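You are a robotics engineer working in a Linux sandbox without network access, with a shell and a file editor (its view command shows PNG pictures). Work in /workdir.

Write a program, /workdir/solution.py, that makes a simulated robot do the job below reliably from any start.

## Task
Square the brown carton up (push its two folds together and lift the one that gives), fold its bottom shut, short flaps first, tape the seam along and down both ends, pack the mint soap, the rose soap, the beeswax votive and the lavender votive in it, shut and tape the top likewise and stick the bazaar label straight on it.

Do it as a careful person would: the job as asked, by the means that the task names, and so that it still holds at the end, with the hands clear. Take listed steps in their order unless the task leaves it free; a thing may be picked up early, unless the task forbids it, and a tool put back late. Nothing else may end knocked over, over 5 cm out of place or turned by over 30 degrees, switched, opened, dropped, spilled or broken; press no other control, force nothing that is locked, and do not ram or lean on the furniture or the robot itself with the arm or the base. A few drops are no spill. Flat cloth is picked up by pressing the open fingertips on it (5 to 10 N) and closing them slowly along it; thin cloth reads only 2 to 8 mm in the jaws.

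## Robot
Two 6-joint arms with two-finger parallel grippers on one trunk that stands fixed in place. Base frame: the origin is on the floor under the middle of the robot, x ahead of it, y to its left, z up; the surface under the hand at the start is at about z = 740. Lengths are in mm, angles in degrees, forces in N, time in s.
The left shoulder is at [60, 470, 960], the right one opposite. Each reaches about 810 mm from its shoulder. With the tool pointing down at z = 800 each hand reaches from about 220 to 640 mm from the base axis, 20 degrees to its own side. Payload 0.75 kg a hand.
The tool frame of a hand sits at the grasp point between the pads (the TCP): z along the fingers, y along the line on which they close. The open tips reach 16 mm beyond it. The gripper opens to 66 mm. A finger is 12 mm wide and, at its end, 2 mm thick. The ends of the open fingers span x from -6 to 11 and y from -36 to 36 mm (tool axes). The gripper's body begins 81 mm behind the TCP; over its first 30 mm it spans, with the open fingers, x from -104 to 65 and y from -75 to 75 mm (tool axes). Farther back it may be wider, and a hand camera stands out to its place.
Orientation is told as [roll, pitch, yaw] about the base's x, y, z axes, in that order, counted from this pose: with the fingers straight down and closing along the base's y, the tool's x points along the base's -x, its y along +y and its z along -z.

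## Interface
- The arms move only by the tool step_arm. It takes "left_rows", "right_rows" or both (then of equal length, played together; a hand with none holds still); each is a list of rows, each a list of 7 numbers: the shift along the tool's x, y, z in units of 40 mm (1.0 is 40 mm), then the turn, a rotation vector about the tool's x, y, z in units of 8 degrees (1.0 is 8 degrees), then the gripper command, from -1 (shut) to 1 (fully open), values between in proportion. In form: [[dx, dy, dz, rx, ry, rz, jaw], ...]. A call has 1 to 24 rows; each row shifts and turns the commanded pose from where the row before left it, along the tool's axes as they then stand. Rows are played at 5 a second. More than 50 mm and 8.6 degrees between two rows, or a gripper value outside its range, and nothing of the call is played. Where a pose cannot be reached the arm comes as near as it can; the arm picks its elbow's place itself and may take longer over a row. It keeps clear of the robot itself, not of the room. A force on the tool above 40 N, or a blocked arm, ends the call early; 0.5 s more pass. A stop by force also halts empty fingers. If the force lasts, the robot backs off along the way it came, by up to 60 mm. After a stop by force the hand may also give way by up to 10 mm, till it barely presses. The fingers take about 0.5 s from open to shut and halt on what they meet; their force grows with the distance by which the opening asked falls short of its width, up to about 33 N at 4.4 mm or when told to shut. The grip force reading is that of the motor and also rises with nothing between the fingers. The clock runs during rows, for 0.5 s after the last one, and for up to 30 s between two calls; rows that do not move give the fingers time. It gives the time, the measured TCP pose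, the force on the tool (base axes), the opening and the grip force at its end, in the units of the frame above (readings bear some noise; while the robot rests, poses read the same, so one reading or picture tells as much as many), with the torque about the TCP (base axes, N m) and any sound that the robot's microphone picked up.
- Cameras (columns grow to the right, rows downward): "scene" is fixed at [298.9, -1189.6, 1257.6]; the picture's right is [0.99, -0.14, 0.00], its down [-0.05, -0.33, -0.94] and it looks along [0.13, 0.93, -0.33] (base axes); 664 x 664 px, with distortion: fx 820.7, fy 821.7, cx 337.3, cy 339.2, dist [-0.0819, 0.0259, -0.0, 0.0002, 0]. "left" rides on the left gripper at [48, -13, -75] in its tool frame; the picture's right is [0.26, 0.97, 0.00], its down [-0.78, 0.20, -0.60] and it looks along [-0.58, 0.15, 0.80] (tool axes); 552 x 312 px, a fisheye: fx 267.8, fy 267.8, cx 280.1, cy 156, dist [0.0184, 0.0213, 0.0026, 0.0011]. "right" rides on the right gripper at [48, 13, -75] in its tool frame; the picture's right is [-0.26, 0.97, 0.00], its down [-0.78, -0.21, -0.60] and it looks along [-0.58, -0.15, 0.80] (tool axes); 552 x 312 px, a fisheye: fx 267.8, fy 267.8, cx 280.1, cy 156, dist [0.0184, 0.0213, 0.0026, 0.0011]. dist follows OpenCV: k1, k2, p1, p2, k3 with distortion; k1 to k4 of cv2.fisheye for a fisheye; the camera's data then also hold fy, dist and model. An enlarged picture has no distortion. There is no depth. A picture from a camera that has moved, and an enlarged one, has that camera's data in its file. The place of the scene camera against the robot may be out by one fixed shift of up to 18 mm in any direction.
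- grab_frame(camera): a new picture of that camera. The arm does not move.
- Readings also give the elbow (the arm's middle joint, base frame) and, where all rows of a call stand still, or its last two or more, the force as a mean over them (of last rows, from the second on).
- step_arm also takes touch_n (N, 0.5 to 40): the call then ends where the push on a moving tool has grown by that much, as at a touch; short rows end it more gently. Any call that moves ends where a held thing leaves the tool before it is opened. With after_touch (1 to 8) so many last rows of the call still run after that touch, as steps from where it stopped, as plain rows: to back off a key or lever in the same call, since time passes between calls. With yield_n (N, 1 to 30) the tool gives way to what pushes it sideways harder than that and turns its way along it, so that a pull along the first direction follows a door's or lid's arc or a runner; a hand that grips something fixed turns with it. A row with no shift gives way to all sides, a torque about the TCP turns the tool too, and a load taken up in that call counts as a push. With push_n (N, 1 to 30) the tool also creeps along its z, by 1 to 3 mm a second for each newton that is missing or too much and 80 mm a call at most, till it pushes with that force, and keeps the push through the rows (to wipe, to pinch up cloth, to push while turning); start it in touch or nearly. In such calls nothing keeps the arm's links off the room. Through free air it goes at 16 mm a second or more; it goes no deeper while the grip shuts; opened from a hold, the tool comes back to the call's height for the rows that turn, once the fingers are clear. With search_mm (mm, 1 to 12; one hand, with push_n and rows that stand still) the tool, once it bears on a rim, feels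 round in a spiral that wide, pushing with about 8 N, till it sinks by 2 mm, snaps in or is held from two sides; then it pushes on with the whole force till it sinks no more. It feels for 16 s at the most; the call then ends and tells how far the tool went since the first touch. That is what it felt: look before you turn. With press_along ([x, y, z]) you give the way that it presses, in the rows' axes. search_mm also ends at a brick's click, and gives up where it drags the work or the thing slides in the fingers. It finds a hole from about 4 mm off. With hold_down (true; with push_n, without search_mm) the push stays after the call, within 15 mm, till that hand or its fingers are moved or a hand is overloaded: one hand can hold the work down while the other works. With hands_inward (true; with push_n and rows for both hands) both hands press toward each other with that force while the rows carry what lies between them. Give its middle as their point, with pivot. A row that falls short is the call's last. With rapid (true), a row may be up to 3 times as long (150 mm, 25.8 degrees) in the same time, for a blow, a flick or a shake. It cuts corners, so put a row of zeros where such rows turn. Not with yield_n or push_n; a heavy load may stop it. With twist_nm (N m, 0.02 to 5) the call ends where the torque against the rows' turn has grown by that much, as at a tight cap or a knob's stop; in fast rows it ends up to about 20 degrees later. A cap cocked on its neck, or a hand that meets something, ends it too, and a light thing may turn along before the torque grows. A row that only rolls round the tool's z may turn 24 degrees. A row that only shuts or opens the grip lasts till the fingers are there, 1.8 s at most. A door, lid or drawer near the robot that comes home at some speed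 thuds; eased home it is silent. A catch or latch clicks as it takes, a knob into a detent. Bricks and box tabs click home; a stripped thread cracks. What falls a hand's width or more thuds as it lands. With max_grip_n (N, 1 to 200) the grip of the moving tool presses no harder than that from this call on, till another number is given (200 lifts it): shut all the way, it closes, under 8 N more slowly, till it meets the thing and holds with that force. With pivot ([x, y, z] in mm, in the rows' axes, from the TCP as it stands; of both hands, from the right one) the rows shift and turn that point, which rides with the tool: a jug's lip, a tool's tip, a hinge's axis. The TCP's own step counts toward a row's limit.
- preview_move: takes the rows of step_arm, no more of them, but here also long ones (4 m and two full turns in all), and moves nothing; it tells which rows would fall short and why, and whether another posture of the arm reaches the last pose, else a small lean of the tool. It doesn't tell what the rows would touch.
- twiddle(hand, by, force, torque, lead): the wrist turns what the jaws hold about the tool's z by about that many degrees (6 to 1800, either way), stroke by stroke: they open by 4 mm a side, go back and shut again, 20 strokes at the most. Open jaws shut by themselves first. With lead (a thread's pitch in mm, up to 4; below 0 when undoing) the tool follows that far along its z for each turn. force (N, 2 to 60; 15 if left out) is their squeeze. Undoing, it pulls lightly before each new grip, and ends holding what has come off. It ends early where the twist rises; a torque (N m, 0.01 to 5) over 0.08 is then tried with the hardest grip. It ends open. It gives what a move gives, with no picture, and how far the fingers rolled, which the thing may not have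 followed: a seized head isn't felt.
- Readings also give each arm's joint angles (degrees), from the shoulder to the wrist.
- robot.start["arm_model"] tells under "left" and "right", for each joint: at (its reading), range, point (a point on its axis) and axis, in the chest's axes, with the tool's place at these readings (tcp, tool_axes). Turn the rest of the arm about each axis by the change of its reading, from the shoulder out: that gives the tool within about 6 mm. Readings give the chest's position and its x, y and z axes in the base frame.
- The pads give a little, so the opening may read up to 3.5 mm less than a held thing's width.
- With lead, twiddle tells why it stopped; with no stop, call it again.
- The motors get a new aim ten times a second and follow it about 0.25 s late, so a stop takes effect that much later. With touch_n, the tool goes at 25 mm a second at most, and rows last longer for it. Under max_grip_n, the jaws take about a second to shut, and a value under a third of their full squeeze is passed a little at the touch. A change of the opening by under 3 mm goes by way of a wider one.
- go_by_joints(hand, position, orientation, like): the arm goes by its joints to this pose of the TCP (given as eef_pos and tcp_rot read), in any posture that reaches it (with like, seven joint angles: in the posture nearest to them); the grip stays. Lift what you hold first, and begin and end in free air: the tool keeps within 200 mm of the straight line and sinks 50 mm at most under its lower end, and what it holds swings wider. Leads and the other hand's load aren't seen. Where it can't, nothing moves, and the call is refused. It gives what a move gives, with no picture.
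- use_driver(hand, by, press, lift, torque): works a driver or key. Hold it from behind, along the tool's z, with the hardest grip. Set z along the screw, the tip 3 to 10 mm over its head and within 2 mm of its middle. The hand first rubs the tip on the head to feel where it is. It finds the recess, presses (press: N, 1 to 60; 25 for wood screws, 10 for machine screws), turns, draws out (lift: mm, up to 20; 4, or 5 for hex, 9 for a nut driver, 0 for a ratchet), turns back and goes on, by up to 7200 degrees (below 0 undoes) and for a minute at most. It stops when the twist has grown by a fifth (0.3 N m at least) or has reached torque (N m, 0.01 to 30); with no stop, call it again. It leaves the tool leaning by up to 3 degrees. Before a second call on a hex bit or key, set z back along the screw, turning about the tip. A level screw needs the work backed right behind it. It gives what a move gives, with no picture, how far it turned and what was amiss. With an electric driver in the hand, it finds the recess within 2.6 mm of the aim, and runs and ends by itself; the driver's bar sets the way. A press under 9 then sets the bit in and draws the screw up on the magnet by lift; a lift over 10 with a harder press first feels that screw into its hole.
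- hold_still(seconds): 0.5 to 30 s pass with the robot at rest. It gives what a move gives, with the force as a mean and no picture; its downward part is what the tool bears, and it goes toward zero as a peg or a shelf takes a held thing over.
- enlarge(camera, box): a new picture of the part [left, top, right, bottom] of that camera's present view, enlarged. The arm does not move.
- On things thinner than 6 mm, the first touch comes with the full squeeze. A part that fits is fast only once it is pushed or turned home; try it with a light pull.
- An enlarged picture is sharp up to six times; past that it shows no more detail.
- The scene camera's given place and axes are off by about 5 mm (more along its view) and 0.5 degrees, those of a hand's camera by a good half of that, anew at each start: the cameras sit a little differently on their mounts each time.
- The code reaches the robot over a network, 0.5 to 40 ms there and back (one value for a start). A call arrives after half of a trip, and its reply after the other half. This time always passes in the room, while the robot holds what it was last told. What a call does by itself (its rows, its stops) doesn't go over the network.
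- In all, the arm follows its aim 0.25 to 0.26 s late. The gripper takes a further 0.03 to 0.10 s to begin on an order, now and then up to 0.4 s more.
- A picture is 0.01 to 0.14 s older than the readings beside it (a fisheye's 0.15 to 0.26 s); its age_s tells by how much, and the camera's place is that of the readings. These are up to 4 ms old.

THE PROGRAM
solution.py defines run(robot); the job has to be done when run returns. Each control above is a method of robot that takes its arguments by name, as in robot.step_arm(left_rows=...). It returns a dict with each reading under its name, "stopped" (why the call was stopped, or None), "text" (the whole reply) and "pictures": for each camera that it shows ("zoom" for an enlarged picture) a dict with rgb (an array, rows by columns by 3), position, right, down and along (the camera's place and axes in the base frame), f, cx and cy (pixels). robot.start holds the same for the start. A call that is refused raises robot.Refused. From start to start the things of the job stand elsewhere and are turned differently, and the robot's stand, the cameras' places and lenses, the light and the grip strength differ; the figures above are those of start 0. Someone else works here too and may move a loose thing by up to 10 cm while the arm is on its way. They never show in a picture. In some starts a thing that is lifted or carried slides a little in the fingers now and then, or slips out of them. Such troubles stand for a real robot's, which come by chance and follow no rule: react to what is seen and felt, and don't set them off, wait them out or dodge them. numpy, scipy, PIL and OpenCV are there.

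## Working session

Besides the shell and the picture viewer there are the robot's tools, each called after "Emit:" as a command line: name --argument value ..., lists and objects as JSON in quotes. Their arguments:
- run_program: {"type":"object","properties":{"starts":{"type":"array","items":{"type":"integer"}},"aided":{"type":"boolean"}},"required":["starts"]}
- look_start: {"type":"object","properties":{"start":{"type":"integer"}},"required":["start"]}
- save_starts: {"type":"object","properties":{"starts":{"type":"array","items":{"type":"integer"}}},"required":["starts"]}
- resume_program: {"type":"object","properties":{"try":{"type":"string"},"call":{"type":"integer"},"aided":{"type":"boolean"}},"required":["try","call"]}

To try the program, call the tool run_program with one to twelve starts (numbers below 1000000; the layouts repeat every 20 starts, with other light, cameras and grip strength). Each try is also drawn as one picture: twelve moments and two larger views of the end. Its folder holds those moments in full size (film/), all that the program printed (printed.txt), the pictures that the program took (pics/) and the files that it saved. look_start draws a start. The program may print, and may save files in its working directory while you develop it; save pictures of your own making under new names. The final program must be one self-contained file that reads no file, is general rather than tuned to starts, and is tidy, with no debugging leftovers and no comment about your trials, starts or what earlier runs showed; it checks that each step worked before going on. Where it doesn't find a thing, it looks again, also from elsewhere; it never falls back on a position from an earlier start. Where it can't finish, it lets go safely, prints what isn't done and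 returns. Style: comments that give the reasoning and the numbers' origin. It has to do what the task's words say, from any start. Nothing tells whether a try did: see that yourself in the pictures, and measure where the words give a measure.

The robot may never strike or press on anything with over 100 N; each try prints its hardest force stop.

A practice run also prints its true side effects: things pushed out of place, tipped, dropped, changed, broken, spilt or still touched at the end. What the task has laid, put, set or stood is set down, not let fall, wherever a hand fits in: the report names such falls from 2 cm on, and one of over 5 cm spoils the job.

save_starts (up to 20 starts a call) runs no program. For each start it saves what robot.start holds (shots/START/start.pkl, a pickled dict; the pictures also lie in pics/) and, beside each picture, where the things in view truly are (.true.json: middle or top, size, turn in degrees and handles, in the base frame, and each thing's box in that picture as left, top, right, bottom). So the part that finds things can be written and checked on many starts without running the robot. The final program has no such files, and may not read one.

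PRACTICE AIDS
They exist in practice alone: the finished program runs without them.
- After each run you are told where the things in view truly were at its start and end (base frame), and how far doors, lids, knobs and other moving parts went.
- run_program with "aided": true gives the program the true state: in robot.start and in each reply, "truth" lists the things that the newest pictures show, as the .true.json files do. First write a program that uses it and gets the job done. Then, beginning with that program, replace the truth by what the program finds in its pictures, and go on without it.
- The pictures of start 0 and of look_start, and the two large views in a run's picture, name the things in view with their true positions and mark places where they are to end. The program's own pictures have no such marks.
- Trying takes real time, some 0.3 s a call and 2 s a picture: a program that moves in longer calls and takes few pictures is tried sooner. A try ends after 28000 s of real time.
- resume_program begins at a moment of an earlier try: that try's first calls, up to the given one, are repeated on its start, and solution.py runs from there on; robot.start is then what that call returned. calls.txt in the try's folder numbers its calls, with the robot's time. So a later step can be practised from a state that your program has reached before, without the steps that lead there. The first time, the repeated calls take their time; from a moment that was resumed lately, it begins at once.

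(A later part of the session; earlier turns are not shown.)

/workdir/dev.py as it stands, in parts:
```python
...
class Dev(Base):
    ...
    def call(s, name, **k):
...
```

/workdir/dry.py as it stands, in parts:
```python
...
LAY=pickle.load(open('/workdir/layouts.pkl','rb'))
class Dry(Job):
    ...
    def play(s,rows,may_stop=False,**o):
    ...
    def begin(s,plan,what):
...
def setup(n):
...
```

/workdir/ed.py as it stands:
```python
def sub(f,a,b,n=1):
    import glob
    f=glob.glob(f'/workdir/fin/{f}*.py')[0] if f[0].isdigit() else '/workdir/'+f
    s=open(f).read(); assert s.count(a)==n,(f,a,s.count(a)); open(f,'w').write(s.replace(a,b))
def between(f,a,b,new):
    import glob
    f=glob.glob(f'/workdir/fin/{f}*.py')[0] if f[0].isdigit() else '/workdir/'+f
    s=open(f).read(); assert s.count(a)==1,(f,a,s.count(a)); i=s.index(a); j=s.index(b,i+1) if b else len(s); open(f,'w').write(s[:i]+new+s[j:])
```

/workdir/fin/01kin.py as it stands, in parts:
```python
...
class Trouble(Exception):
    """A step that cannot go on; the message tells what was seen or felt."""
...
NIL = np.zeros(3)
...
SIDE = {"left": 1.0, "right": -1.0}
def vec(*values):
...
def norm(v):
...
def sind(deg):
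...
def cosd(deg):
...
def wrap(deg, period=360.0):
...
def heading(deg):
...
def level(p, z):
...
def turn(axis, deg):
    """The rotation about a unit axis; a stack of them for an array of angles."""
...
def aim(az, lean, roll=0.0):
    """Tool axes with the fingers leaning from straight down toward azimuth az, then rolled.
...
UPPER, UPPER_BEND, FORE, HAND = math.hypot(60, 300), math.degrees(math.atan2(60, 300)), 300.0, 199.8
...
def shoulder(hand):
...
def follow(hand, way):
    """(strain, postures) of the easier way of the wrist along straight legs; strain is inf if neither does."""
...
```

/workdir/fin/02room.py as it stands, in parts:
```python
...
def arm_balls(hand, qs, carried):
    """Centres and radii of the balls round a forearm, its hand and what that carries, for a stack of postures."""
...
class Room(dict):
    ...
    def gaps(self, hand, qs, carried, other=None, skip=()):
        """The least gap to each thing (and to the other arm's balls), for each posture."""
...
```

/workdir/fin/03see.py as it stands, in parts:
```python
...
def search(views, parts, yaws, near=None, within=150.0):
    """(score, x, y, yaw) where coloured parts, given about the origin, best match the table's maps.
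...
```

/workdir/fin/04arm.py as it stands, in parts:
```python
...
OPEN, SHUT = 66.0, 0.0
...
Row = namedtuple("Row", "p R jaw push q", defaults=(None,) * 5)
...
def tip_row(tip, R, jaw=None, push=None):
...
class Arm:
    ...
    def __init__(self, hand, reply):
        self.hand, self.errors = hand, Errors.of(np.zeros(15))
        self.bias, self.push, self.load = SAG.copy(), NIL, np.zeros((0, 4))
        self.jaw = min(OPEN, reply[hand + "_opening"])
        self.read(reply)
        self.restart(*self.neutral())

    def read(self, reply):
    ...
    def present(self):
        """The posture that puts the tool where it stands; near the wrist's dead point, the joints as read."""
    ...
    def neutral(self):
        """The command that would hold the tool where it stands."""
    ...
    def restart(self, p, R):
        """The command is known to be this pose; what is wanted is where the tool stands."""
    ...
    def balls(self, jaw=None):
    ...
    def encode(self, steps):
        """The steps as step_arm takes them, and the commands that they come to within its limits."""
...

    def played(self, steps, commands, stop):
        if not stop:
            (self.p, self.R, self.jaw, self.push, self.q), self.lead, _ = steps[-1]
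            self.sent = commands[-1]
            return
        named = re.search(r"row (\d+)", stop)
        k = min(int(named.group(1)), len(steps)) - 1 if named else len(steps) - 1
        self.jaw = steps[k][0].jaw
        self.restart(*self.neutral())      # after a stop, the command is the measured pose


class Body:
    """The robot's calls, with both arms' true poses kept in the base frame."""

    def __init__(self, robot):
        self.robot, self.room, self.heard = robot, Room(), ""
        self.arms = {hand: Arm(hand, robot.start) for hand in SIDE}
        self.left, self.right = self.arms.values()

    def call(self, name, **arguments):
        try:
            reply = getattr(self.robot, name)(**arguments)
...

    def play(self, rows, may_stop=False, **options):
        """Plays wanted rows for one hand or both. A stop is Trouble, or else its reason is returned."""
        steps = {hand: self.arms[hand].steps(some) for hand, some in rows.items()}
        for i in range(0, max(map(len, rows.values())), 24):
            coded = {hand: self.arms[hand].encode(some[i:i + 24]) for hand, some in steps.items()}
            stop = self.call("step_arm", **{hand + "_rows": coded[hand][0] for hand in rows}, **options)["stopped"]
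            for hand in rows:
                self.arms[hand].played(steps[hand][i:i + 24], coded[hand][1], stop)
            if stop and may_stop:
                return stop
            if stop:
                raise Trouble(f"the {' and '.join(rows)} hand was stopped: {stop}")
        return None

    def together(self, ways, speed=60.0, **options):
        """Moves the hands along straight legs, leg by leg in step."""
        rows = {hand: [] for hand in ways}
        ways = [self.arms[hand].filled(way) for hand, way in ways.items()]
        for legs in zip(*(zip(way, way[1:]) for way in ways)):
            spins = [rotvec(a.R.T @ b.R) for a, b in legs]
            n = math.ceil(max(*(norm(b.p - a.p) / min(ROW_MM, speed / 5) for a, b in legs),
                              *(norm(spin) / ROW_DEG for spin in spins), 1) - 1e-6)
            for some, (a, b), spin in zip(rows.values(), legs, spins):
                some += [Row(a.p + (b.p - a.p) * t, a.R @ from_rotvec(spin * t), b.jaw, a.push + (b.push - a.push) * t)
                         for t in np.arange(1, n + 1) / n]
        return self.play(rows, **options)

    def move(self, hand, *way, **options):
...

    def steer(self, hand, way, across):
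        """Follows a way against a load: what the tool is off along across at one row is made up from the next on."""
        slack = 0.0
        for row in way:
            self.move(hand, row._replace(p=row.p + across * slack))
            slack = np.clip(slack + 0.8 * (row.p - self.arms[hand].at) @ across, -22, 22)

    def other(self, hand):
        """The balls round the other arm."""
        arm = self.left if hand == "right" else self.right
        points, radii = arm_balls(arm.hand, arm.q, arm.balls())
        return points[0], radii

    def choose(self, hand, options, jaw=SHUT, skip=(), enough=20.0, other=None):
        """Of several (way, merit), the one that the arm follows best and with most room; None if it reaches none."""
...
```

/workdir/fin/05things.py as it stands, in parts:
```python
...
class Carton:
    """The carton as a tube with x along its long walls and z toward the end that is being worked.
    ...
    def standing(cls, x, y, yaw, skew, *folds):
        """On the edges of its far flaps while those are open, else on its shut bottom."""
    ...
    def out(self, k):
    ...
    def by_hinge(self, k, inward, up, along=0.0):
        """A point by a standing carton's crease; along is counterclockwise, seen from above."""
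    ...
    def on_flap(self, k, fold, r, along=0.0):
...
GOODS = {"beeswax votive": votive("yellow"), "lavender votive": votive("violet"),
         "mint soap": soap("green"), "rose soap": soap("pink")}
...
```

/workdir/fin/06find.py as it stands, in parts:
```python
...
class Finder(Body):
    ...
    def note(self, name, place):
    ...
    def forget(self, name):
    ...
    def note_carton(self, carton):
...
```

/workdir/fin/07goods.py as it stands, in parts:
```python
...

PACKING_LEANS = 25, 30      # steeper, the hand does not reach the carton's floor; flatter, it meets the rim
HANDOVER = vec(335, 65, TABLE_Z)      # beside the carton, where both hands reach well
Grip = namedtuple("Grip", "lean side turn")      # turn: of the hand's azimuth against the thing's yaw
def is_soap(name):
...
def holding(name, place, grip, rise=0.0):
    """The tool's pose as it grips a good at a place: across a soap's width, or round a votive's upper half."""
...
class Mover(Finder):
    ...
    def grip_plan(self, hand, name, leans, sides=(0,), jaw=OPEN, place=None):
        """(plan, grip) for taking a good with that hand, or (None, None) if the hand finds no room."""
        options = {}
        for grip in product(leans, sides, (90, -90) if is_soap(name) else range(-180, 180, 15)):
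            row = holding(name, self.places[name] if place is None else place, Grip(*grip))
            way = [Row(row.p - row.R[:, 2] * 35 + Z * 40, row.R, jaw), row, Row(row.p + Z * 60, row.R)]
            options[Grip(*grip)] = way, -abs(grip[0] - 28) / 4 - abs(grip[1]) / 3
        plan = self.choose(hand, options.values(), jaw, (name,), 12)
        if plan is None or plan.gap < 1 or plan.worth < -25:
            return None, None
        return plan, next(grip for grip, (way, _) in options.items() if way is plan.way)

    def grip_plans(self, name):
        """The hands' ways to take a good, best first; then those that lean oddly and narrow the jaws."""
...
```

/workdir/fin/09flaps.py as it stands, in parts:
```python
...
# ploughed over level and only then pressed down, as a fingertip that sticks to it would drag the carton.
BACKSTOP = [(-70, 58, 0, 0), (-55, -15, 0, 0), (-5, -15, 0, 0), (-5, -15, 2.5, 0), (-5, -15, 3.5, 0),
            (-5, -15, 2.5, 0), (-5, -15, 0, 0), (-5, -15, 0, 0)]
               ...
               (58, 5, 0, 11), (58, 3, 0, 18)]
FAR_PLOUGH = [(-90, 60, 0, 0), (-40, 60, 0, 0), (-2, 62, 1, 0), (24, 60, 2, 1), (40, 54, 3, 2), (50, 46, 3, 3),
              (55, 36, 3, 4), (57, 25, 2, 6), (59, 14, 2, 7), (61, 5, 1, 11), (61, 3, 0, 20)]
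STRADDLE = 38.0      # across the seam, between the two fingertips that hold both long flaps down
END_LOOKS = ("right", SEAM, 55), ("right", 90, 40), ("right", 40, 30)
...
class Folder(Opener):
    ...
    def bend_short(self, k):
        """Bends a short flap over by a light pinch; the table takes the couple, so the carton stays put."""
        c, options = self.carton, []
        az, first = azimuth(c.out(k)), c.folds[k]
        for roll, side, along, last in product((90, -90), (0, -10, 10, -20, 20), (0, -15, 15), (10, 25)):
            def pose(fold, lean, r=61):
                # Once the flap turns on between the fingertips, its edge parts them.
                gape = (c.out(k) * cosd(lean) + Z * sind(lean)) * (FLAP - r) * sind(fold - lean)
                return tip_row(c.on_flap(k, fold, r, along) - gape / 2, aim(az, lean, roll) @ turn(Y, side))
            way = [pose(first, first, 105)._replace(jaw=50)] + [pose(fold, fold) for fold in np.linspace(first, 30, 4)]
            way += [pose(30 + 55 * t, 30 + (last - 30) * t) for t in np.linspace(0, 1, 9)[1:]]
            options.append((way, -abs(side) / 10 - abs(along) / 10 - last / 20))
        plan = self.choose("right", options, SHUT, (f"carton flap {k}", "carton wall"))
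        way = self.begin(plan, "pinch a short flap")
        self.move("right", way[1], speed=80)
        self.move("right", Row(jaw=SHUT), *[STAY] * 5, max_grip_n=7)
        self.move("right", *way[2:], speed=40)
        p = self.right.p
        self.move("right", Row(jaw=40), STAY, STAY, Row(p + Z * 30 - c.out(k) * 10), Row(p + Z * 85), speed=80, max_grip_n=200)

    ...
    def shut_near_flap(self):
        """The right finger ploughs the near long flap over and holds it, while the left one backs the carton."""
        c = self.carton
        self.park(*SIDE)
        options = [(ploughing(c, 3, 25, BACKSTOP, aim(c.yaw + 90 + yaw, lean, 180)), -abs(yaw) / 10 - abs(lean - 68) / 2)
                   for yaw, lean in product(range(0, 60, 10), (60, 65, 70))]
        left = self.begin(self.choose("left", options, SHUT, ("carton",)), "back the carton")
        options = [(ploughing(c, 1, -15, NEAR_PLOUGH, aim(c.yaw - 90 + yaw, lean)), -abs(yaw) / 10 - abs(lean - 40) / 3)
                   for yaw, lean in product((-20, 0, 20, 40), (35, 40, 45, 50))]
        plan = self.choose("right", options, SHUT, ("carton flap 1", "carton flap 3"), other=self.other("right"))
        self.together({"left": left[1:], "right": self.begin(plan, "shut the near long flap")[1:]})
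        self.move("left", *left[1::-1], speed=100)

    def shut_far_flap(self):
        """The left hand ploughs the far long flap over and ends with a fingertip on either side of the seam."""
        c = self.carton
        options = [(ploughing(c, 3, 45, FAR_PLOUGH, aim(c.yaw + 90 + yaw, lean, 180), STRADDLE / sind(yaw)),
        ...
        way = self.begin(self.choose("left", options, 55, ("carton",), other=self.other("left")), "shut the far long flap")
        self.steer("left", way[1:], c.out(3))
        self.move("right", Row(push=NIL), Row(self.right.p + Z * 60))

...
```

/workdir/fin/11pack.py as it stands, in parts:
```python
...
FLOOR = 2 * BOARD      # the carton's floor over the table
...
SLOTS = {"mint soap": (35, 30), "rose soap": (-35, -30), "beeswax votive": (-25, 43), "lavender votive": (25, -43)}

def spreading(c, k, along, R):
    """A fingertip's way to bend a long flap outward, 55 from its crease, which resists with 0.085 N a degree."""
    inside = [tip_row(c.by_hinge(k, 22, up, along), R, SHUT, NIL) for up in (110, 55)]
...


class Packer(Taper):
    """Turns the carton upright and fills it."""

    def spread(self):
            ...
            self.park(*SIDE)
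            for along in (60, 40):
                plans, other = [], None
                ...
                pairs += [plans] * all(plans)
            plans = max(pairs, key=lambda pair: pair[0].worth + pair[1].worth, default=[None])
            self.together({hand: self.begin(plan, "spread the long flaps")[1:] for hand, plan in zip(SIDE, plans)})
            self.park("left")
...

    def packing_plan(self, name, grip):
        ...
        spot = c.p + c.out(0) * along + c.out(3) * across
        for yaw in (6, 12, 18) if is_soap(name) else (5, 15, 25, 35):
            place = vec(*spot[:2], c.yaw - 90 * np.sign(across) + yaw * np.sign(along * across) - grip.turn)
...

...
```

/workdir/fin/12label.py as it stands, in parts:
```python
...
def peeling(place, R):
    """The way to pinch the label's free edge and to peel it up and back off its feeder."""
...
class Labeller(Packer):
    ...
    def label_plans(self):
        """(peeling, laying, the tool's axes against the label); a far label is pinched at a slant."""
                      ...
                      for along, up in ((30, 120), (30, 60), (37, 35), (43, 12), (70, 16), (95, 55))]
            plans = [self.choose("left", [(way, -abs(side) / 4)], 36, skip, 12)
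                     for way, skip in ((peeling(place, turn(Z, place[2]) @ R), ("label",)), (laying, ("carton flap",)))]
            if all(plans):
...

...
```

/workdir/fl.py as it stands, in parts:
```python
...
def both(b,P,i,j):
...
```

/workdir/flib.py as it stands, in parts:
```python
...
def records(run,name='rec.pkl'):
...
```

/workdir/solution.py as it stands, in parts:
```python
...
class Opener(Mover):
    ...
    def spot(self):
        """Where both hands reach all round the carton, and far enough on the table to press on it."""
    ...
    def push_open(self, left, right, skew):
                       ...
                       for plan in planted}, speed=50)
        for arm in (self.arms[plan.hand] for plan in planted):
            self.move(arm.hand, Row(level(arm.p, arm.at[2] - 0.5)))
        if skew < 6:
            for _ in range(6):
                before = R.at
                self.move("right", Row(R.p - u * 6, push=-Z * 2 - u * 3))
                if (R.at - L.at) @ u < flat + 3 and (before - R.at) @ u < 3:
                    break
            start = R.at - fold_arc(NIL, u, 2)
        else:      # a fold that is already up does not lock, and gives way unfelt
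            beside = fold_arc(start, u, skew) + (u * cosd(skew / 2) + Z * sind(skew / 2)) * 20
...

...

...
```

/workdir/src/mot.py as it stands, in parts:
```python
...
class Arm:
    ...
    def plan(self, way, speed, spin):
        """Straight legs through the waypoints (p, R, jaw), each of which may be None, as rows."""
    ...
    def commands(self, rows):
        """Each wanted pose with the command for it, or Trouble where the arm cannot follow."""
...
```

View /workdir/pics/a.png

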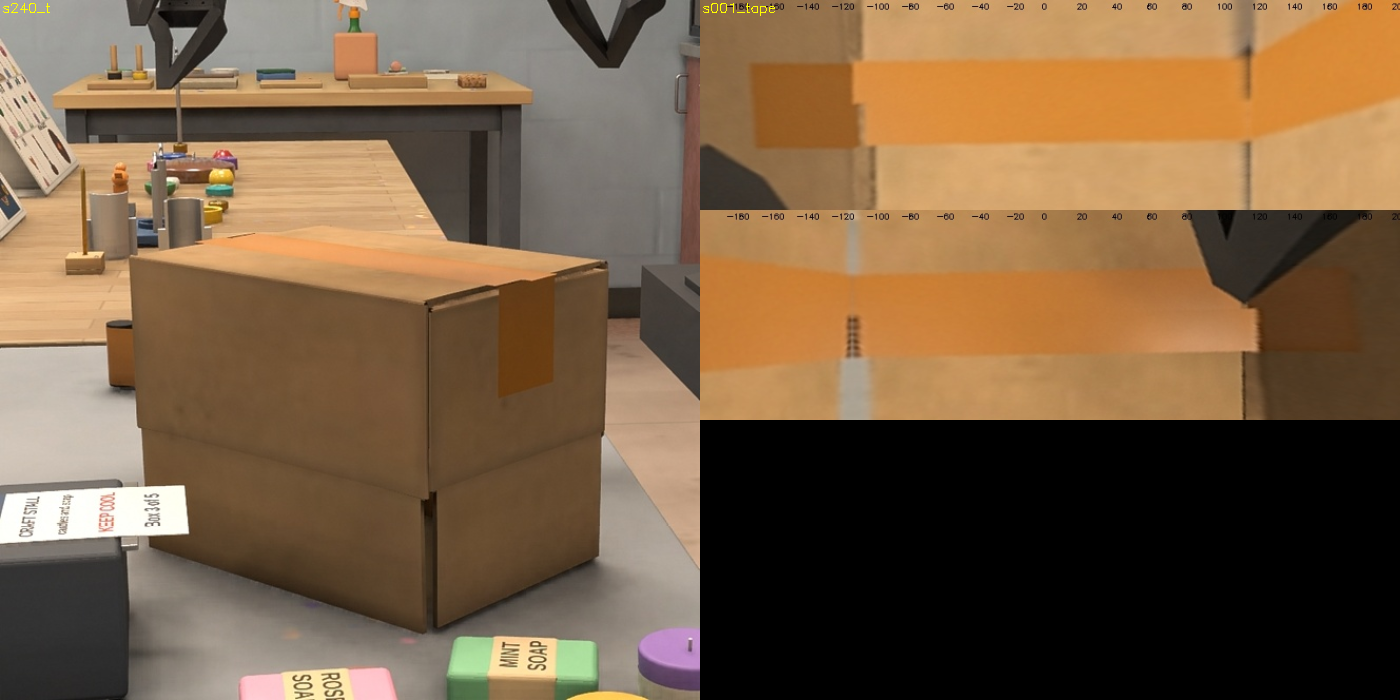

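```bash
cd /workdir; grep -n "def spread" -A32 pk.py | cut -c1-220; python3 - <<'E'
exec(open('/workdir/flib.py').read())
for n,name,k,r in records('074_start9'):
    if n==302: print(r['t'],{a:b for a,b in r.items() if a in('left_joint angles','right_joint angles','stopped')}); print(np.round(np.array(k['left_rows'])[:,:3]*40)[:24].T)
E
grep "^30[0-3]" runs/074_start9/calls.txt | cut -c1-200
```

```text
9:def spread(b,top=-54,r=55):
10-    c=upright(b); e=c.out(0); P={}; O=np.zeros(3); best=None
11-    for s in (70,55,40):
12-        plan={}
13-        for hand,k in (('left',3),('right',1)):
14-            o=c.out(k); H=c.hinge(k)+e*s
15-            f=lambda a:(o*cosd(a)+Z*sind(a))*11*(-.425*a+6*min(1,-a/10))/r
16-            T=[(H+Z*110-o*22,O),(H+Z*r-o*22,O),(H+Z*r-o*6,O)]+[(on(H,o,a,r,-4),f(a)) for a in np.linspace(0,top,5)[1:]]
17-            T+=[(T[4][0],O),(T[4][0]+Z*70-o*10,O)]
18-            ways={}
19-            for az in range(0,360,15):
20-                for le in (10,25,40,50):
21-                    for ro in (0,90,-90,180):
22-                        R=aim(az,le,ro)
23-                        if R[:,2]@o>-.12: ways[az,le,ro]=[(tcp(t,R),R,p) for t,p in T]
24-            other=None if hand=='left' else plan['other']
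25-            w=pick(b,hand,[([x[:2] for x in W],0) for W in ways.values()],skip=(f'carton flap {k}',),enough=15,other=other)
26-            key=next(k_ for k_,W in ways.items() if W[0][0] is w[2][0][0]); log(s,hand,key,np.array(w[:2]),w[3]); plan[hand]=(w[0],ways[key],w[3])
27-            if hand=='left': pts,rad=arm_balls('left',follow('left',w[2][1:2],w[3]),b.left.balls(0)); plan['other']=(pts[0],rad)
28-        if best is None or plan['left'][0]+plan['right'][0]>best['left'][0]+best['right'][0]: best=plan
29-    P={h:best[h][1] for h in SIDE}
30-    for h in SIDE: b.go(h,*P[h][0][:2],jaw=0,like=best[h][2])
31-    b.settle(*SIDE)
32-    for i,j in ((0,2),(2,6),(6,8)): both(b,P,i,j); b.snap('sp',c.p+Z*860,220); b.carton()
33-GOODS=('mint soap','rose soap','beeswax votive','lavender votive')
34-def grips(name,p,yaw,leans):
35-    azs=(yaw+90,yaw-90) if 'soap' in name else range(-180,180,10)
36-    return [(vec(p[0],p[1],TABLE_Z+(24 if 'soap' in name else 30)),aim(az,le,0),az,le) for az in azs for le in leans]
37-def fetch(b,hand,name,leans,like=None):
38-    b.look(); b.world(); t=b.truth[name]; b.room.pop(name); arm=b.arms[hand]
39-    G=grips(name,t['centre'],t['yaw'],leans); ways=[([(p+Z*70,R),(p,R)],-abs(le-28)/3) for p,R,az,le in G]
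40-    w=pick(b,hand,ways,jaw=66,skip=('table',),other=b.other(hand))
41-    if w[2] is None or w[1]<-4: b.world(); return None
664.9 {'stopped': None, 'left_joint angles': [59.7, 44.5, 0.0, 47.2, -14.3, 51.3, -64.1], 'right_joint angles': [30.6, 5.3, 0.0, 103.4, 19.9, 81.7, -23.7]}
[[  1.   1.   1.   1.   0.   7.   9.  14.  14.   9.   9.   7.   7.   4.   5. -17. -15. -14.  -4.  -2.  -2.  -2.  -2.  -2.]
 [ -9. -14.  -7.  -7.  -7.  11.   1.   2.   2.  -1.  -1.  -3.  -3.  -7.  -8.  10.   4.   2.  14.   7.   7.   7.   7.   7.]
 [ 11.  17.   8.   8.   8. -10.   0.   2.   2.   3.   3.   4.   4.   8.   8. -12.  -7.  -5. -17.  -9.  -9.  -9.  -9.  -8.]]
300 658.7 s step_arm
301 659.5 s step_arm
302 664.9 s step_arm
303 667.8 s step_arm
```

```bash
cd /workdir; python3 - <<'E'
from ed import *
# --- play: a pinched flap that lets go is no reason to stop
between('04',"    def play(self","    def together",'''    def play(self, rows, may_stop=False, **options):
        """Plays wanted rows for one hand or both. A stop is Trouble, or else its reason is returned."""
        while any(rows.values()):
            steps = {hand: self.arms[hand].steps(some)[:24] for hand, some in rows.items()}
            coded = {hand: self.arms[hand].encode(some) for hand, some in steps.items()}
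            stop = self.call("step_arm", **{hand + "_rows": coded[hand][0] for hand in rows}, **options)["stopped"]
            named = re.search(r"row (\\d+)", stop or "")
            count = int(named.group(1)) if named else 24
            for hand in rows:
                self.arms[hand].played(steps[hand][:count], coded[hand][1], stop)
            # A flap that springs from between the fingers also stops the call, which is no harm.
            if stop and ("left the tool" not in stop or any(len(self.arms[hand].load) for hand in rows)):
                if may_stop:
                    return stop
                raise Trouble(f"the {' and '.join(rows)} hand was stopped: {stop}")
            rows = {hand: some[count:] for hand, some in rows.items()}
        return None

''')
between('04',"    def played(self","\n\nclass Body",'''    def played(self, steps, commands, stop):
        (self.p, self.R, self.jaw, self.push, self.q), self.lead, _ = steps[-1]
        self.sent = commands[-1]
        if stop:      # the command is then the measured pose
            self.restart(*self.pose(self.present()))
''')
sub('04',"self.restart(*self.pose(self.present()))","self.restart(*self.neutral())")
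between('04',"    def steer(self","    def other(self",'''    def steer(self, ways, across):
        """Follows ways against a load: what a tool is off along across at one row is made up from the next on."""
        slack = dict.fromkeys(ways, 0.0)
        for rows in zip(*ways.values()):
            self.together({hand: [row._replace(p=row.p + across * slack[hand])] for hand, row in zip(ways, rows)})
            for hand, row in zip(ways, rows):
                slack[hand] = np.clip(slack[hand] + 0.8 * (row.p - self.arms[hand].at) @ across, -25, 25)

''')
sub('09','self.steer("left", way[1:], c.out(3))','self.steer({"left": way[1:]}, c.out(3))')
sub('09','''self.together({"left": left[1:], "right": self.begin(plan, "shut the near long flap")[1:]})''','''self.steer({"left": left[1:], "right": self.begin(plan, "shut the near long flap")[1:]}, c.out(3))''')
between('09',"BACKSTOP = ","FAR_PLOUGH",'''NEAR_PLOUGH = [(-66, 90, 0, 0), (-56, 56, 0, 0), (-2, 60, 2, 0), (11, 59, 3, 0), (23, 58, 4, 0), (37, 55, 4, 1),
               (52, 52, 5, 2), (64, 46, 5, 3), (64, 35, 4, 4), (63, 25, 3, 6), (60, 14, 1, 8), (58, 5, 0, 11), (58, 3, 0, 18)]
BACKSTOP = [(-70, 58, 0, 0), (-55, -15, 0, 0)] + [(-5, -15, force, 0) for force in (0, 2, 3.5, 4, 4, 4, 3.5, 3, 1.5, 0, 0)]
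''')
# --- planting
sub('08','''        for arm in (self.arms[plan.hand] for plan in planted):
            self.move(arm.hand, Row(level(arm.p, arm.at[2] - 0.5)))
''','''        touch = R.at[2]
        for arm in (self.arms[plan.hand] for plan in planted):
            self.move(arm.hand, Row(level(arm.p, arm.at[2] - 0.5)))
''')
sub('08','''        if skew < 6:
            for _ in range(6):
                before = R.at
                self.move("right", Row(R.p - u * 6, push=-Z * 2 - u * 3))
''','''        if skew < 6:
            for _ in range(6):      # pressed on the table, the fingertip would not slide
                if R.at[2] < touch + 0.6:
                    self.move("right", Row(R.p + Z * 0.8))
            for _ in range(6):
                before = R.at
                self.move("right", Row(R.p - u * 6, push=-Z * 2 - u * 3), may_stop=True)
''')
# --- bend
sub('09',"for roll, side, along, last in product((90, -90), (0, -10, 10, -20, 20), (0, -15, 15), (10, 25)):","for roll, side, along, (most, last) in product((90, -90), (0, -10, 10, -20, 20), (0, -15, 15), BENDING_LEANS):")
sub('09',"np.linspace(first, 30, 4)]","np.linspace(first, most, 4)]")
sub('09',"pose(30 + 55 * t, 30 + (last - 30) * t)","pose(most + (85 - most) * t, most + (last - most) * t)")
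sub('09',"-abs(along) / 10 - last / 20))" if False else "- abs(along) / 10 - last / 20))","- abs(along) / 10 + most / 2 + last / 10))")
sub('09',"STRADDLE = ","BENDING_LEANS = (42, 35), (42, 20), (36, 25), (36, 10), (30, 10)      # the hand's greatest lean, and its last\nBENDING_GRIP = 14.0\nSTRADDLE = ")
sub('09',"max_grip_n=7)","max_grip_n=BENDING_GRIP)")
# --- spread
between('11',"def spreading(","class Packer",'''def spreading(c, k, along, R, jaw):
    """The fingertips' way to bend a long flap outward, 55 from its crease, which resists with 0.085 N a degree."""
    way = [tip_row(c.by_hinge(k, 22, up, along), R, jaw, NIL) for up in (110, 55)]
    for fold, force in (0, 0), (-7, 1.5), (-14, 2.4), (-28, 3.6), (-42, 4.8), (-55, 5.9), (-35, 2), (-15, 0):
        normal = c.out(k) * cosd(fold) + Z * sind(fold)
        way.append(tip_row(c.on_flap(k, fold, 55, along) - normal * 5, R, jaw, normal * force))
    return way + [tip_row(c.by_hinge(k, 8, up, along), R, jaw, NIL) for up in (60, 110)]


''')
between('11',"            for along in (60, 40):","            plans = max(pairs",'''            for along in (25, 45, 65):
                # The left fingertip pulls between the two right ones, so that the light carton cannot spin away.
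                options = [(spreading(c, 1, -along, aim(c.yaw + 90, lean, roll), OPEN), 0) for lean, roll in product((-7, 0, 10), (0, 180))]
                right = self.choose("right", options, OPEN, ("carton flap 1",), 15)
                if right:
                    points, radii = arm_balls("right", right.qs[3], self.right.balls(OPEN))
                    axes = [aim(*way) for way in product(range(0, 360, 20), (10, 25, 40, 50), (0, 90, -90, 180))]
                    options = [(spreading(c, 3, along, R, SHUT), -along / 10) for R in axes if R[:, 2] @ c.out(3) > -0.12]
                    left = self.choose("left", options, SHUT, ("carton flap 3",), 15, (points[0], radii))
                    pairs += [(left, right)] * bool(left)
''')
sub('11','''self.together({hand: self.begin(plan, "spread the long flaps")[1:] for hand, plan in zip(SIDE, plans)})''','''self.steer({hand: self.begin(plan, "spread the long flaps")[1:] for hand, plan in zip(SIDE, plans)}, c.out(3))''')
E
V=1 python3 dry.py 9 2 | tr '|' '\n' | paste -sd' ' | fold -w 200
```

```text
9 43s sim 868 l:grip the lavender votive:23/11   l:set the lavender votive down:11/9   MOVE lave   l:reach the left fold:12/3   r:reach the right fold:12/6   r:pinch the carton's flap:15/12   r:pinch 
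a short flap:19/38   r:crease a short flap:7/4   r:pinch a short flap:18/39   r:crease a short flap:7/4   l:back the carton:67/12   r:shut the near long flap:12/7   l:shut the far long flap:23/17   r:
grip the tape gun:27/18   r:run the tape gun over the carton:97/19   r:lay the tape gun down:45/18   l:turn the carton over:9/4   r:turn the carton over:65/39   l:spread the long flaps:10/4   r:spread
 the long flaps:18/14   r:grip the mint soap:13/9   r:set the mint soap down:4/-15   l:grip the rose soap:19/10   l:set the rose soap down:12/8   MOVE rose   r:grip the rose soap:9/7   r:set the rose 
soap down:4/1   r:grip the beeswax votive:15/10   r:set the beeswax votive down:5/-16   r:grip the lavender votive:20/10   r:set the lavender votive down:5/1   r:pinch a short flap:23/42   r:crease a 
short flap:20/16   r:pinch a short flap:23/42   r:crease a short flap:20/14   l:back the carton:26/13   r:shut the near long flap:26/15   l:shut the far long flap:58/17   r:grip the tape gun:27/18   r
:run the tape gun over the carton:41/19   r:lay the tape gun down:45/18   l:lay the label on:-10/-42   r:rub the label down:47/19 2 48s sim 920 l:grip the beeswax votive:29/11   l:set the beeswax voti
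ve down:15/9   MOVE bees   l:reach the left fold:2/-7   r:reach the right fold:15/10   r:pinch the carton's flap:50/14   r:pinch a short flap:19/38   r:crease a short flap:7/4   r:pinch a short flap:1
8/39   r:crease a short flap:7/4   l:back the carton:89/12   r:shut the near long flap:12/7   l:shut the far long flap:23/17   r:grip the tape gun:27/-9   r:run the tape gun over the carton:97/18   r:
lay the tape gun down:45/-9   l:turn the carton over:9/4   r:turn the carton over:54/39   l:spread the long flaps:10/4   r:spread the long flaps:18/14   l:grip the mint soap:23/8   l:set the mint soap
 down:23/9   MOVE mint   r:grip the mint soap:23/10   r:set the mint soap down:4/-14   l:grip the rose soap:18/11   l:set the rose soap down:23/9   MOVE rose   r:grip the rose soap:23/10   r:set the r
ose soap down:4/1   l:grip the beeswax votive:12/11   l:set the beeswax votive down:29/9   MOVE bees   r:grip the beeswax votive:19/10   r:set the beeswax votive down:5/-16   l:grip the lavender votiv
e:9/1   l:set the lavender votive down:20/9   MOVE lave   r:grip the lavender votive:19/10   r:set the lavender votive down:5/1   r:pinch a short flap:23/42   r:crease a short flap:20/16   r:pinch a s
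hort flap:23/42   r:crease a short flap:20/14   l:back the carton:40/13   r:shut the near long flap:26/15   l:shut the far long flap:58/17   r:grip the tape gun:27/-9   r:run the tape gun over the car
ton:41/18   r:lay the tape gun down:45/-9   l:lay the label on:-4/-16   r:rub the label down:48/19
```

```bash
cd /workdir; cat > /tmp/p1.py <<'E'
__name__='x'; exec(open('/workdir/dry.py').read())
b=setup(9); b.forget('flat carton')
for g in GOODS: b.forget(g)
b.note_carton(Carton.standing(400,-195,133,92,0,-25,0,-25,90,90,90,90)); c=b.carton
def info(hand,way,jaw,skip=()):
    s,qs=follow(hand,way)
    if qs is None: return 'unreach'
    g=b.room.gaps(hand,qs,b.arms[hand].balls(jaw),None,skip); k=min(g,key=lambda k:g[k].min())
    return f"s{s:.1f} q3 {qs[:,2].min():.0f} q5 {np.abs(qs[:,4]).min():.0f} {k[-6:]} {g[k].min():.0f}"
for name in ('mint soap','beeswax votive'):
  along,across=SLOTS[name]; spot=c.p+c.out(0)*along+c.out(3)*across
  for lean in (20,25,30):
    grip=Grip(lean,0,90)
    for yaw in (0,6,12,18,30,45):
        place=vec(*spot[:2],c.yaw-90*np.sign(across)+yaw*np.sign(along*across)-grip.turn)
        print(name[:4],lean,yaw,info('right',[holding(name,place,grip,180),holding(name,place,grip,FLOOR)],57,('table',)),end=' | ')
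    print()
b.note_carton(Carton.standing(410,-190,133,92,*[90]*8))
for n in (9,2,5):
    b.note('label',LAY[n][0]['label']); b.left.load=np.zeros((0,4)); pe,la,R=b.label_plans(); print(LAY[n][0]['label'],pe.worth,la.worth,info('left',pe.way,36,('label',)),info('left',la.way,36,('carton flap',)))
    b.left.load=np.array([[*(Z * 16 + R.T @ vec(cosd(35), 0, -sind(35)) * far), 45] for far in (25, 55, 85)]); print('   ',info('left',la.way[:1],36))
E
python3 /tmp/p1.py; grep -n "def " -A0 lb.py; cat lb.py | cut -c1-200 | tail -32
```

```text
mint 20 0 s0.5 q3 100 q5 20 flap 0 -2 | mint 20 6 s0.5 q3 100 q5 20 flap 0 2 | mint 20 12 s0.5 q3 100 q5 21 flap 0 5 | mint 20 18 s0.4 q3 99 q5 23 flap 3 5 | mint 20 30 s0.1 q3 98 q5 27 flap 3 7 | mint 20 45 s0.0 q3 95 q5 33 wall 3 5 | 
mint 25 0 s1.1 q3 105 q5 12 flap 0 -2 | mint 25 6 s1.0 q3 105 q5 13 flap 0 2 | mint 25 12 s0.9 q3 104 q5 14 flap 0 6 | mint 25 18 s0.8 q3 104 q5 17 wall 0 8 | mint 25 30 s0.4 q3 102 q5 23 wall 0 8 | mint 25 45 s0.0 q3 98 q5 31 wall 0 8 | 
mint 30 0 s1.6 q3 109 q5 4 flap 0 -2 | mint 30 6 s1.5 q3 109 q5 5 flap 0 3 | mint 30 12 s1.3 q3 109 q5 9 wall 1 6 | mint 30 18 s1.0 q3 108 q5 13 wall 1 7 | mint 30 30 s0.5 q3 106 q5 21 wall 1 7 | mint 30 45 s0.0 q3 101 q5 31 wall 1 4 | 
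bees 20 0 s0.3 q3 95 q5 24 flap 3 -5 | bees 20 6 s0.3 q3 95 q5 23 flap 3 -6 | bees 20 12 s0.3 q3 95 q5 24 flap 3 -6 | bees 20 18 s0.2 q3 95 q5 24 flap 3 -6 | bees 20 30 s0.0 q3 93 q5 28 flap 3 -4 | bees 20 45 s0.0 q3 90 q5 33 wall 3 -10 | 
bees 25 0 s0.8 q3 100 q5 16 flap 3 7 | bees 25 6 s0.9 q3 100 q5 15 flap 3 7 | bees 25 12 s0.8 q3 100 q5 16 flap 3 6 | bees 25 18 s0.7 q3 99 q5 17 flap 3 6 | bees 25 30 s0.4 q3 98 q5 22 wall 3 3 | bees 25 45 s0.0 q3 94 q5 30 wall 3 -7 | 
bees 30 0 s1.3 q3 104 q5 9 flap 2 9 | bees 30 6 s1.4 q3 104 q5 7 flap 2 13 | bees 30 12 s1.3 q3 104 q5 8 wall 2 14 | bees 30 18 s1.1 q3 104 q5 11 wall 3 13 | bees 30 30 s0.7 q3 102 q5 18 wall 3 7 | bees 30 45 s0.0 q3 98 q5 28 wall 3 -4 | 
[586. -47.   5.] -25.683604588379364 -44.81125623385999 s0.0 q3 60 q5 40 wall 3 -6 s1.1 q3 75 q5 11 wall 0 -5
    s1.1 q3 75 q5 11 flap 3 26
[592. 201.   4.] 8.022249254139542 -16.038653981768114 s0.0 q3 97 q5 58 table 40 s0.0 q3 66 q5 31 wall 0 -4
    s0.0 q3 66 q5 31 flap 3 26
[574. 112.  -9.] 7.9561431034455214 -16.038653981768114 s0.0 q3 94 q5 53 table 40 s0.0 q3 66 q5 31 wall 0 -4
    s0.0 q3 66 q5 31 flap 3 26
1:def labinfo(b,tag=''):
--
3:def label_test(b,end='bottom'):
--
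8:    def way(roll):
--
19:def label_test2(b,end='bottom'):
def labinfo(b,tag=''):
    t=b.truth['bazaar label']; L=b.left; log(f'[{b.n}] label',tag,{k:t[k] for k in ('centre','size','yaw','tilt','foot_top_z')},'bazaar label' in b.fresh,'in tool',L.axes.T@(np.array(t['centre'])-L.at
def label_test(b,end='bottom'):
    b.look(); b.world(); L,Rr=b.left,b.right; C,m=seam(b,end); e=heading(m)
    for n in [n for n in b.room if 'carton' in n]: del b.room[n]
    b.room['carton']=block(vec(*C[:2],(C[2]+740)/2),m,(226,156,C[2]-740))
    t=b.truth['bazaar label']; az=t['yaw']+90; P=np.array(t['centre'],float); d=heading(az); E=P-d*57; LE=70
    def way(roll):
        R=aim(az,LE,roll); R2=aim(m+180,LE,roll); z=R[:,2]
        return [(tcp(E-d*50+Z*40,R),R),(tcp(E-d*15,R),R),(tcp(E+d*16,R),R),(tcp(E+d*6+Z*15,R),R),(tcp(E-d*20+Z*60,R),R),(tcp(E-d*60+Z*130,R),R),(tcp(C+e*41+Z*60,R2),R2),(tcp(C+e*41+Z*10,R2),R2)]
    w=pick(b,'left',[(way(r),0) for r in (90,-90)],jaw=30,skip=('bazaar','label')); report('left',w); W=w[2]
    b.go('left',*W[0],jaw=36,like=w[3]); b.settle('left'); b.snap('a',cam='left'); b.move('left',W[1],W[2],speed=60); b.snap('b',cam='left'); b.snap('b',E,120)
    b.move('left',(None,None,0),(None,),(None,),(None,),max_grip_n=200); b.snap('c',E,120); labinfo(b)
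    for k in (3,4,5):
        b.move('left',W[k],speed=40); b.snap('d',W[k][0]+d*40,150); labinfo(b); b.show('',['left'])
    b.snap('d',cam='left')
    b.go('left',*W[6]); b.settle('left'); b.snap('e',C,170); b.snap('e',cam='left'); labinfo(b)
    log(C,m)
def label_test2(b,end='bottom'):
    L,Rr=b.left,b.right; b.look(); b.world(); C,m=vec(450,-168,919),131.3; e=heading(m); b.room.pop('bazaar label',None)
    b.room['carton']=block(vec(*C[:2],(C[2]+740)/2),m,(226,156,C[2]-740)); b.room['gun']=block((515,-462,769),6,(307,125,58))
    b.go('right',vec(330,-470,1150),aim(0,60,0),jaw=0); b.snap('a',C,150); labinfo(b); R=L.R
    b.move('left',(tcp(C+e*48+Z*35,R),),speed=40); b.snap('b',C,150); labinfo(b)
    b.move('left',(tcp(C+e*54+Z*12,R),),speed=40); b.snap('c',C,150); labinfo(b)
    b.move('left',(None,None,16),(None,),(None,)); b.snap('open',C,150); labinfo(b); b.snap('o',cam='left')
    b.move('left',(L.p+e*12,),speed=30); b.snap('back',C,150); labinfo(b)
    b.move('left',(L.p+e*25+Z*5,),speed=30); b.snap('back',C,150); labinfo(b)
    b.move('left',(L.p+e*40+Z*40,),speed=50); b.snap('back',C,150); labinfo(b)
    b.go('left',C+e*120+Z*90,aim(m+180,50,180),jaw=66); b.snap('l',cam='left'); labinfo(b)
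```

```bash
cd /workdir; python3 - <<'E'
from ed import *
sub('07',"PACKING_LEANS = 25, 30 ","PACKING_LEANS = 26, 30 ")
sub('07',"-abs(grip[0] - 28) / 4","-abs(grip[0] - 26) / 4")
sub('11',"(6, 12, 18) if","(6, 12, 18, 26) if")
sub('12','''plans = [self.choose("left", [(way, -abs(side) / 4)], 36, skip, 12)
                     for way, skip in ((peeling(place, turn(Z, place[2]) @ R), ("label",)), (laying, ("carton flap",)))]''','''plans = [self.choose("left", [(peeling(place, turn(Z, place[2]) @ R), -abs(side) / 4)], 36, ("label",), 12),
                     self.choose("left", [(laying, -abs(side) / 4)], 16, ("carton",), 12)]''')
E
cat > /tmp/p2.py <<'E'
__name__='x'; exec(open('/workdir/dry.py').read())
for n in range(20):
    b=setup(n); out=[]
    for stand in (0,1):
        if stand: b.forget('flat carton'); b.note_carton(Carton.standing(*b.spot[:2],133,92,0,-25,0,-25,90,90,90,90))
        for g in GOODS:
            p=next(b.grip_plans(g),None)
            if not p or p[0].worth<-3 or p[0].gap<5: out.append(f"{'stand' if stand else 'flat'} {g[:4]} {b.places[g].round()} "+(f"{p[0].hand} {p[0].gap:.0f}/{p[0].worth:.0f} {tuple(p[1])}" if p else 'NONE'))
    if out: print(n,'label',b.places['label'].round(),'\n     '+'\n     '.join(out),flush=True)
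E
python3 /tmp/p2.py
```

```text
1 label [571. 117.   4.] 
     stand rose [ 600. -125.   38.] NONE
3 label [629.  44.   7.] 
     stand mint [ 624. -140.  -44.] NONE
4 label [591. 126.   6.] 
     flat rose [498. 144.  17.] NONE
     stand lave [588. -55. 166.] NONE
     stand mint [ 400.    5. -169.] left 5/3 (28, 0, 90)
     stand rose [498. 144.  17.] NONE
6 label [625.  70.   0.] 
     flat mint [486. -53. -88.] right 2/-0 (28, 0, 90)
     stand mint [486. -53. -88.] NONE
7 label [535.  99. -11.] 
     flat rose [605. 219. 108.] left 3/-1 (15, 0, -90)
     stand rose [605. 219. 108.] left 3/-1 (15, 0, -90)
10 label [567. 125.   0.] 
     stand bees [550.  10. 175.] right 4/-2 (32, 9, -135)
12 label [625. 170.   0.] 
     flat lave [619.  51. 103.] NONE
     stand lave [619.  51. 103.] NONE
13 label [625. 220.   0.] 
     flat lave [643. 102. 173.] NONE
     stand lave [643. 102. 173.] NONE
15 label [600. -71.  -9.] 
     stand mint [ 321.  -82. -178.] NONE
17 label [593. 203.  19.] 
     flat mint [576.  30. 157.] NONE
     stand mint [576.  30. 157.] NONE
18 label [586. 134.   4.] 
     stand mint [375.  32.  33.] left 23/-5 (28, 0, -90)
19 label [641.  73.  -2.] 
     stand mint [351. -91. 123.] NONE
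```

```bash
cd /workdir; cat > /tmp/p3.py <<'E'
__name__='x'; exec(open('/workdir/dry.py').read())
for n,g in ((4,'rose soap'),(12,'lavender votive'),(13,'lavender votive'),(17,'mint soap'),(7,'rose soap')):
    b=setup(n); P=b.places[g]; res=[]
    for hand in SIDE:
      balls=b.arms[hand].balls(56)
      for lean,side,t,roll,off in product(range(-56,73,8),(0,-10,10,-20,20,-30,30),(90,-90) if is_soap(g) else range(-180,180,10),(0,),(0,-16,16) if is_soap(g) else (0,)):
        row=holding(g,P,Grip(lean,side,t)); row=Row(row.p+heading(P[2]+t)*off,row.R)
        way=[Row(row.p - row.R[:, 2] * 35 + Z * 40, row.R), row, Row(row.p + Z * 60, row.R)]
        if norm(row.p-row.R[:,2]*HAND-shoulder(hand))>606: continue
        s,qs=follow(hand,way)
        if qs is None: continue
        G=b.room.gaps(hand,qs,balls,None,(g,)); G['table']+=15; k=min(G,key=lambda k:G[k].min())
        res.append((round(min(G[k].min(),12)+2*min(G[k].min(),0)-20*s),round(G[k].min()),k,round(s,1),hand,lean,side,round(wrap(P[2]+t)),off))
    res.sort(reverse=True); print(n,g,P.round(),{k[:4]:v.round()[:2] for k,v in b.places.items()}); print(*res[:4],*[r for r in res if abs(r[6])<=10][:2],sep='\n')
E
python3 /tmp/p3.py | sed 's/np.float64//g; s/array//g'
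```

```text
4 rose soap [498. 144.  17.] {'flat': ([ 434., -255.]), 'bees': ([362., 176.]), 'lave': ([588., -55.]), 'mint': ([400.,   5.]), 'rose': ([498., 144.]), 'labe': ([591., 126.]), 'tape': ([ 557., -495.])}
(10, 10, 'label', (0.0), 'left', 64, -30, -73, -16)
(9, 9, 'label', (0.0), 'left', 56, -30, -73, -16)
(9, 9, 'label', (0.0), 'left', 48, -30, -73, -16)
(8, 8, 'label', (0.0), 'left', 56, -20, -73, -16)
(6, 6, 'label', (0.0), 'left', 40, -10, -73, -16)
(6, 6, 'label', (0.0), 'left', 24, 0, -73, -16)
12 lavender votive [619.  51. 103.] {'flat': ([ 460., -175.]), 'bees': ([345., 150.]), 'lave': ([619.,  51.]), 'mint': ([523.,  79.]), 'rose': ([494., 236.]), 'labe': ([625., 170.]), 'tape': ([ 520., -520.])}
(-6, 0, 'mint soap', (0.3), 'left', 32, 30, -67, 0)
(-10, -2, 'label', (0.2), 'left', 40, 30, -47, 0)
(-10, -2, 'label', (0.2), 'left', -40, -30, 133, 0)
(-14, -4, 'label', (0.1), 'left', -48, -30, 143, 0)
(-19, -5, 'label', (0.2), 'left', 48, 0, -17, 0)
(-23, -7, 'label', (0.2), 'left', 48, -10, -7, 0)
13 lavender votive [643. 102. 173.] {'flat': ([ 460., -125.]), 'bees': ([401.,  97.]), 'lave': ([643., 102.]), 'mint': ([413., 246.]), 'rose': ([516., 263.]), 'labe': ([625., 220.]), 'tape': ([ 504., -451.])}
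(3, 3, 'label', (0.0), 'left', 32, 30, -47, 0)
(0, 0, 'label', (0.0), 'left', 48, 30, -27, 0)
(0, 0, 'label', (0.0), 'left', 40, 30, -37, 0)
(0, 0, 'label', (0.0), 'left', -40, -30, 143, 0)
(-6, -2, 'label', (0.0), 'left', 56, -10, 3, 0)
(-6, -2, 'label', (0.0), 'left', -56, 10, -177, 0)
17 mint soap [576.  30. 157.] {'flat': ([ 403., -153.]), 'bees': ([380., 184.]), 'lave': ([396., 111.]), 'mint': ([576.,  30.]), 'rose': ([450., 274.]), 'labe': ([593., 203.]), 'tape': ([ 520., -520.])}
(10, 10, 'table', (0.0), 'left', 24, 30, -113, 16)
(10, 10, 'table', (0.0), 'left', 16, 30, -113, 16)
(10, 10, 'table', (0.0), 'left', 16, 30, -113, 0)
(10, 10, 'table', (0.0), 'left', 8, 30, -113, 0)
(-2, 9, 'flat carton', (0.6), 'right', 48, -10, 67, -16)
(-15, -1, 'flat carton', (0.7), 'right', 56, -10, 67, -16)
7 rose soap [605. 219. 108.] {'flat': ([ 438., -213.]), 'bees': ([394., 236.]), 'lave': ([431.,  33.]), 'mint': ([397., 140.]), 'rose': ([605., 219.]), 'labe': ([535.,  99.]), 'tape': ([ 526., -479.])}
(12, 19, 'table', (0.0), 'left', -16, 10, -162, -16)
(12, 18, 'table', (0.0), 'left', 24, -10, 18, 16)
(12, 18, 'table', (0.0), 'left', 16, -10, 18, 16)
(12, 18, 'table', (0.0), 'left', 8, -10, 18, 16)
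(12, 19, 'table', (0.0), 'left', -16, 10, -162, -16)
(12, 18, 'table', (0.0), 'left', 24, -10, 18, 16)
```

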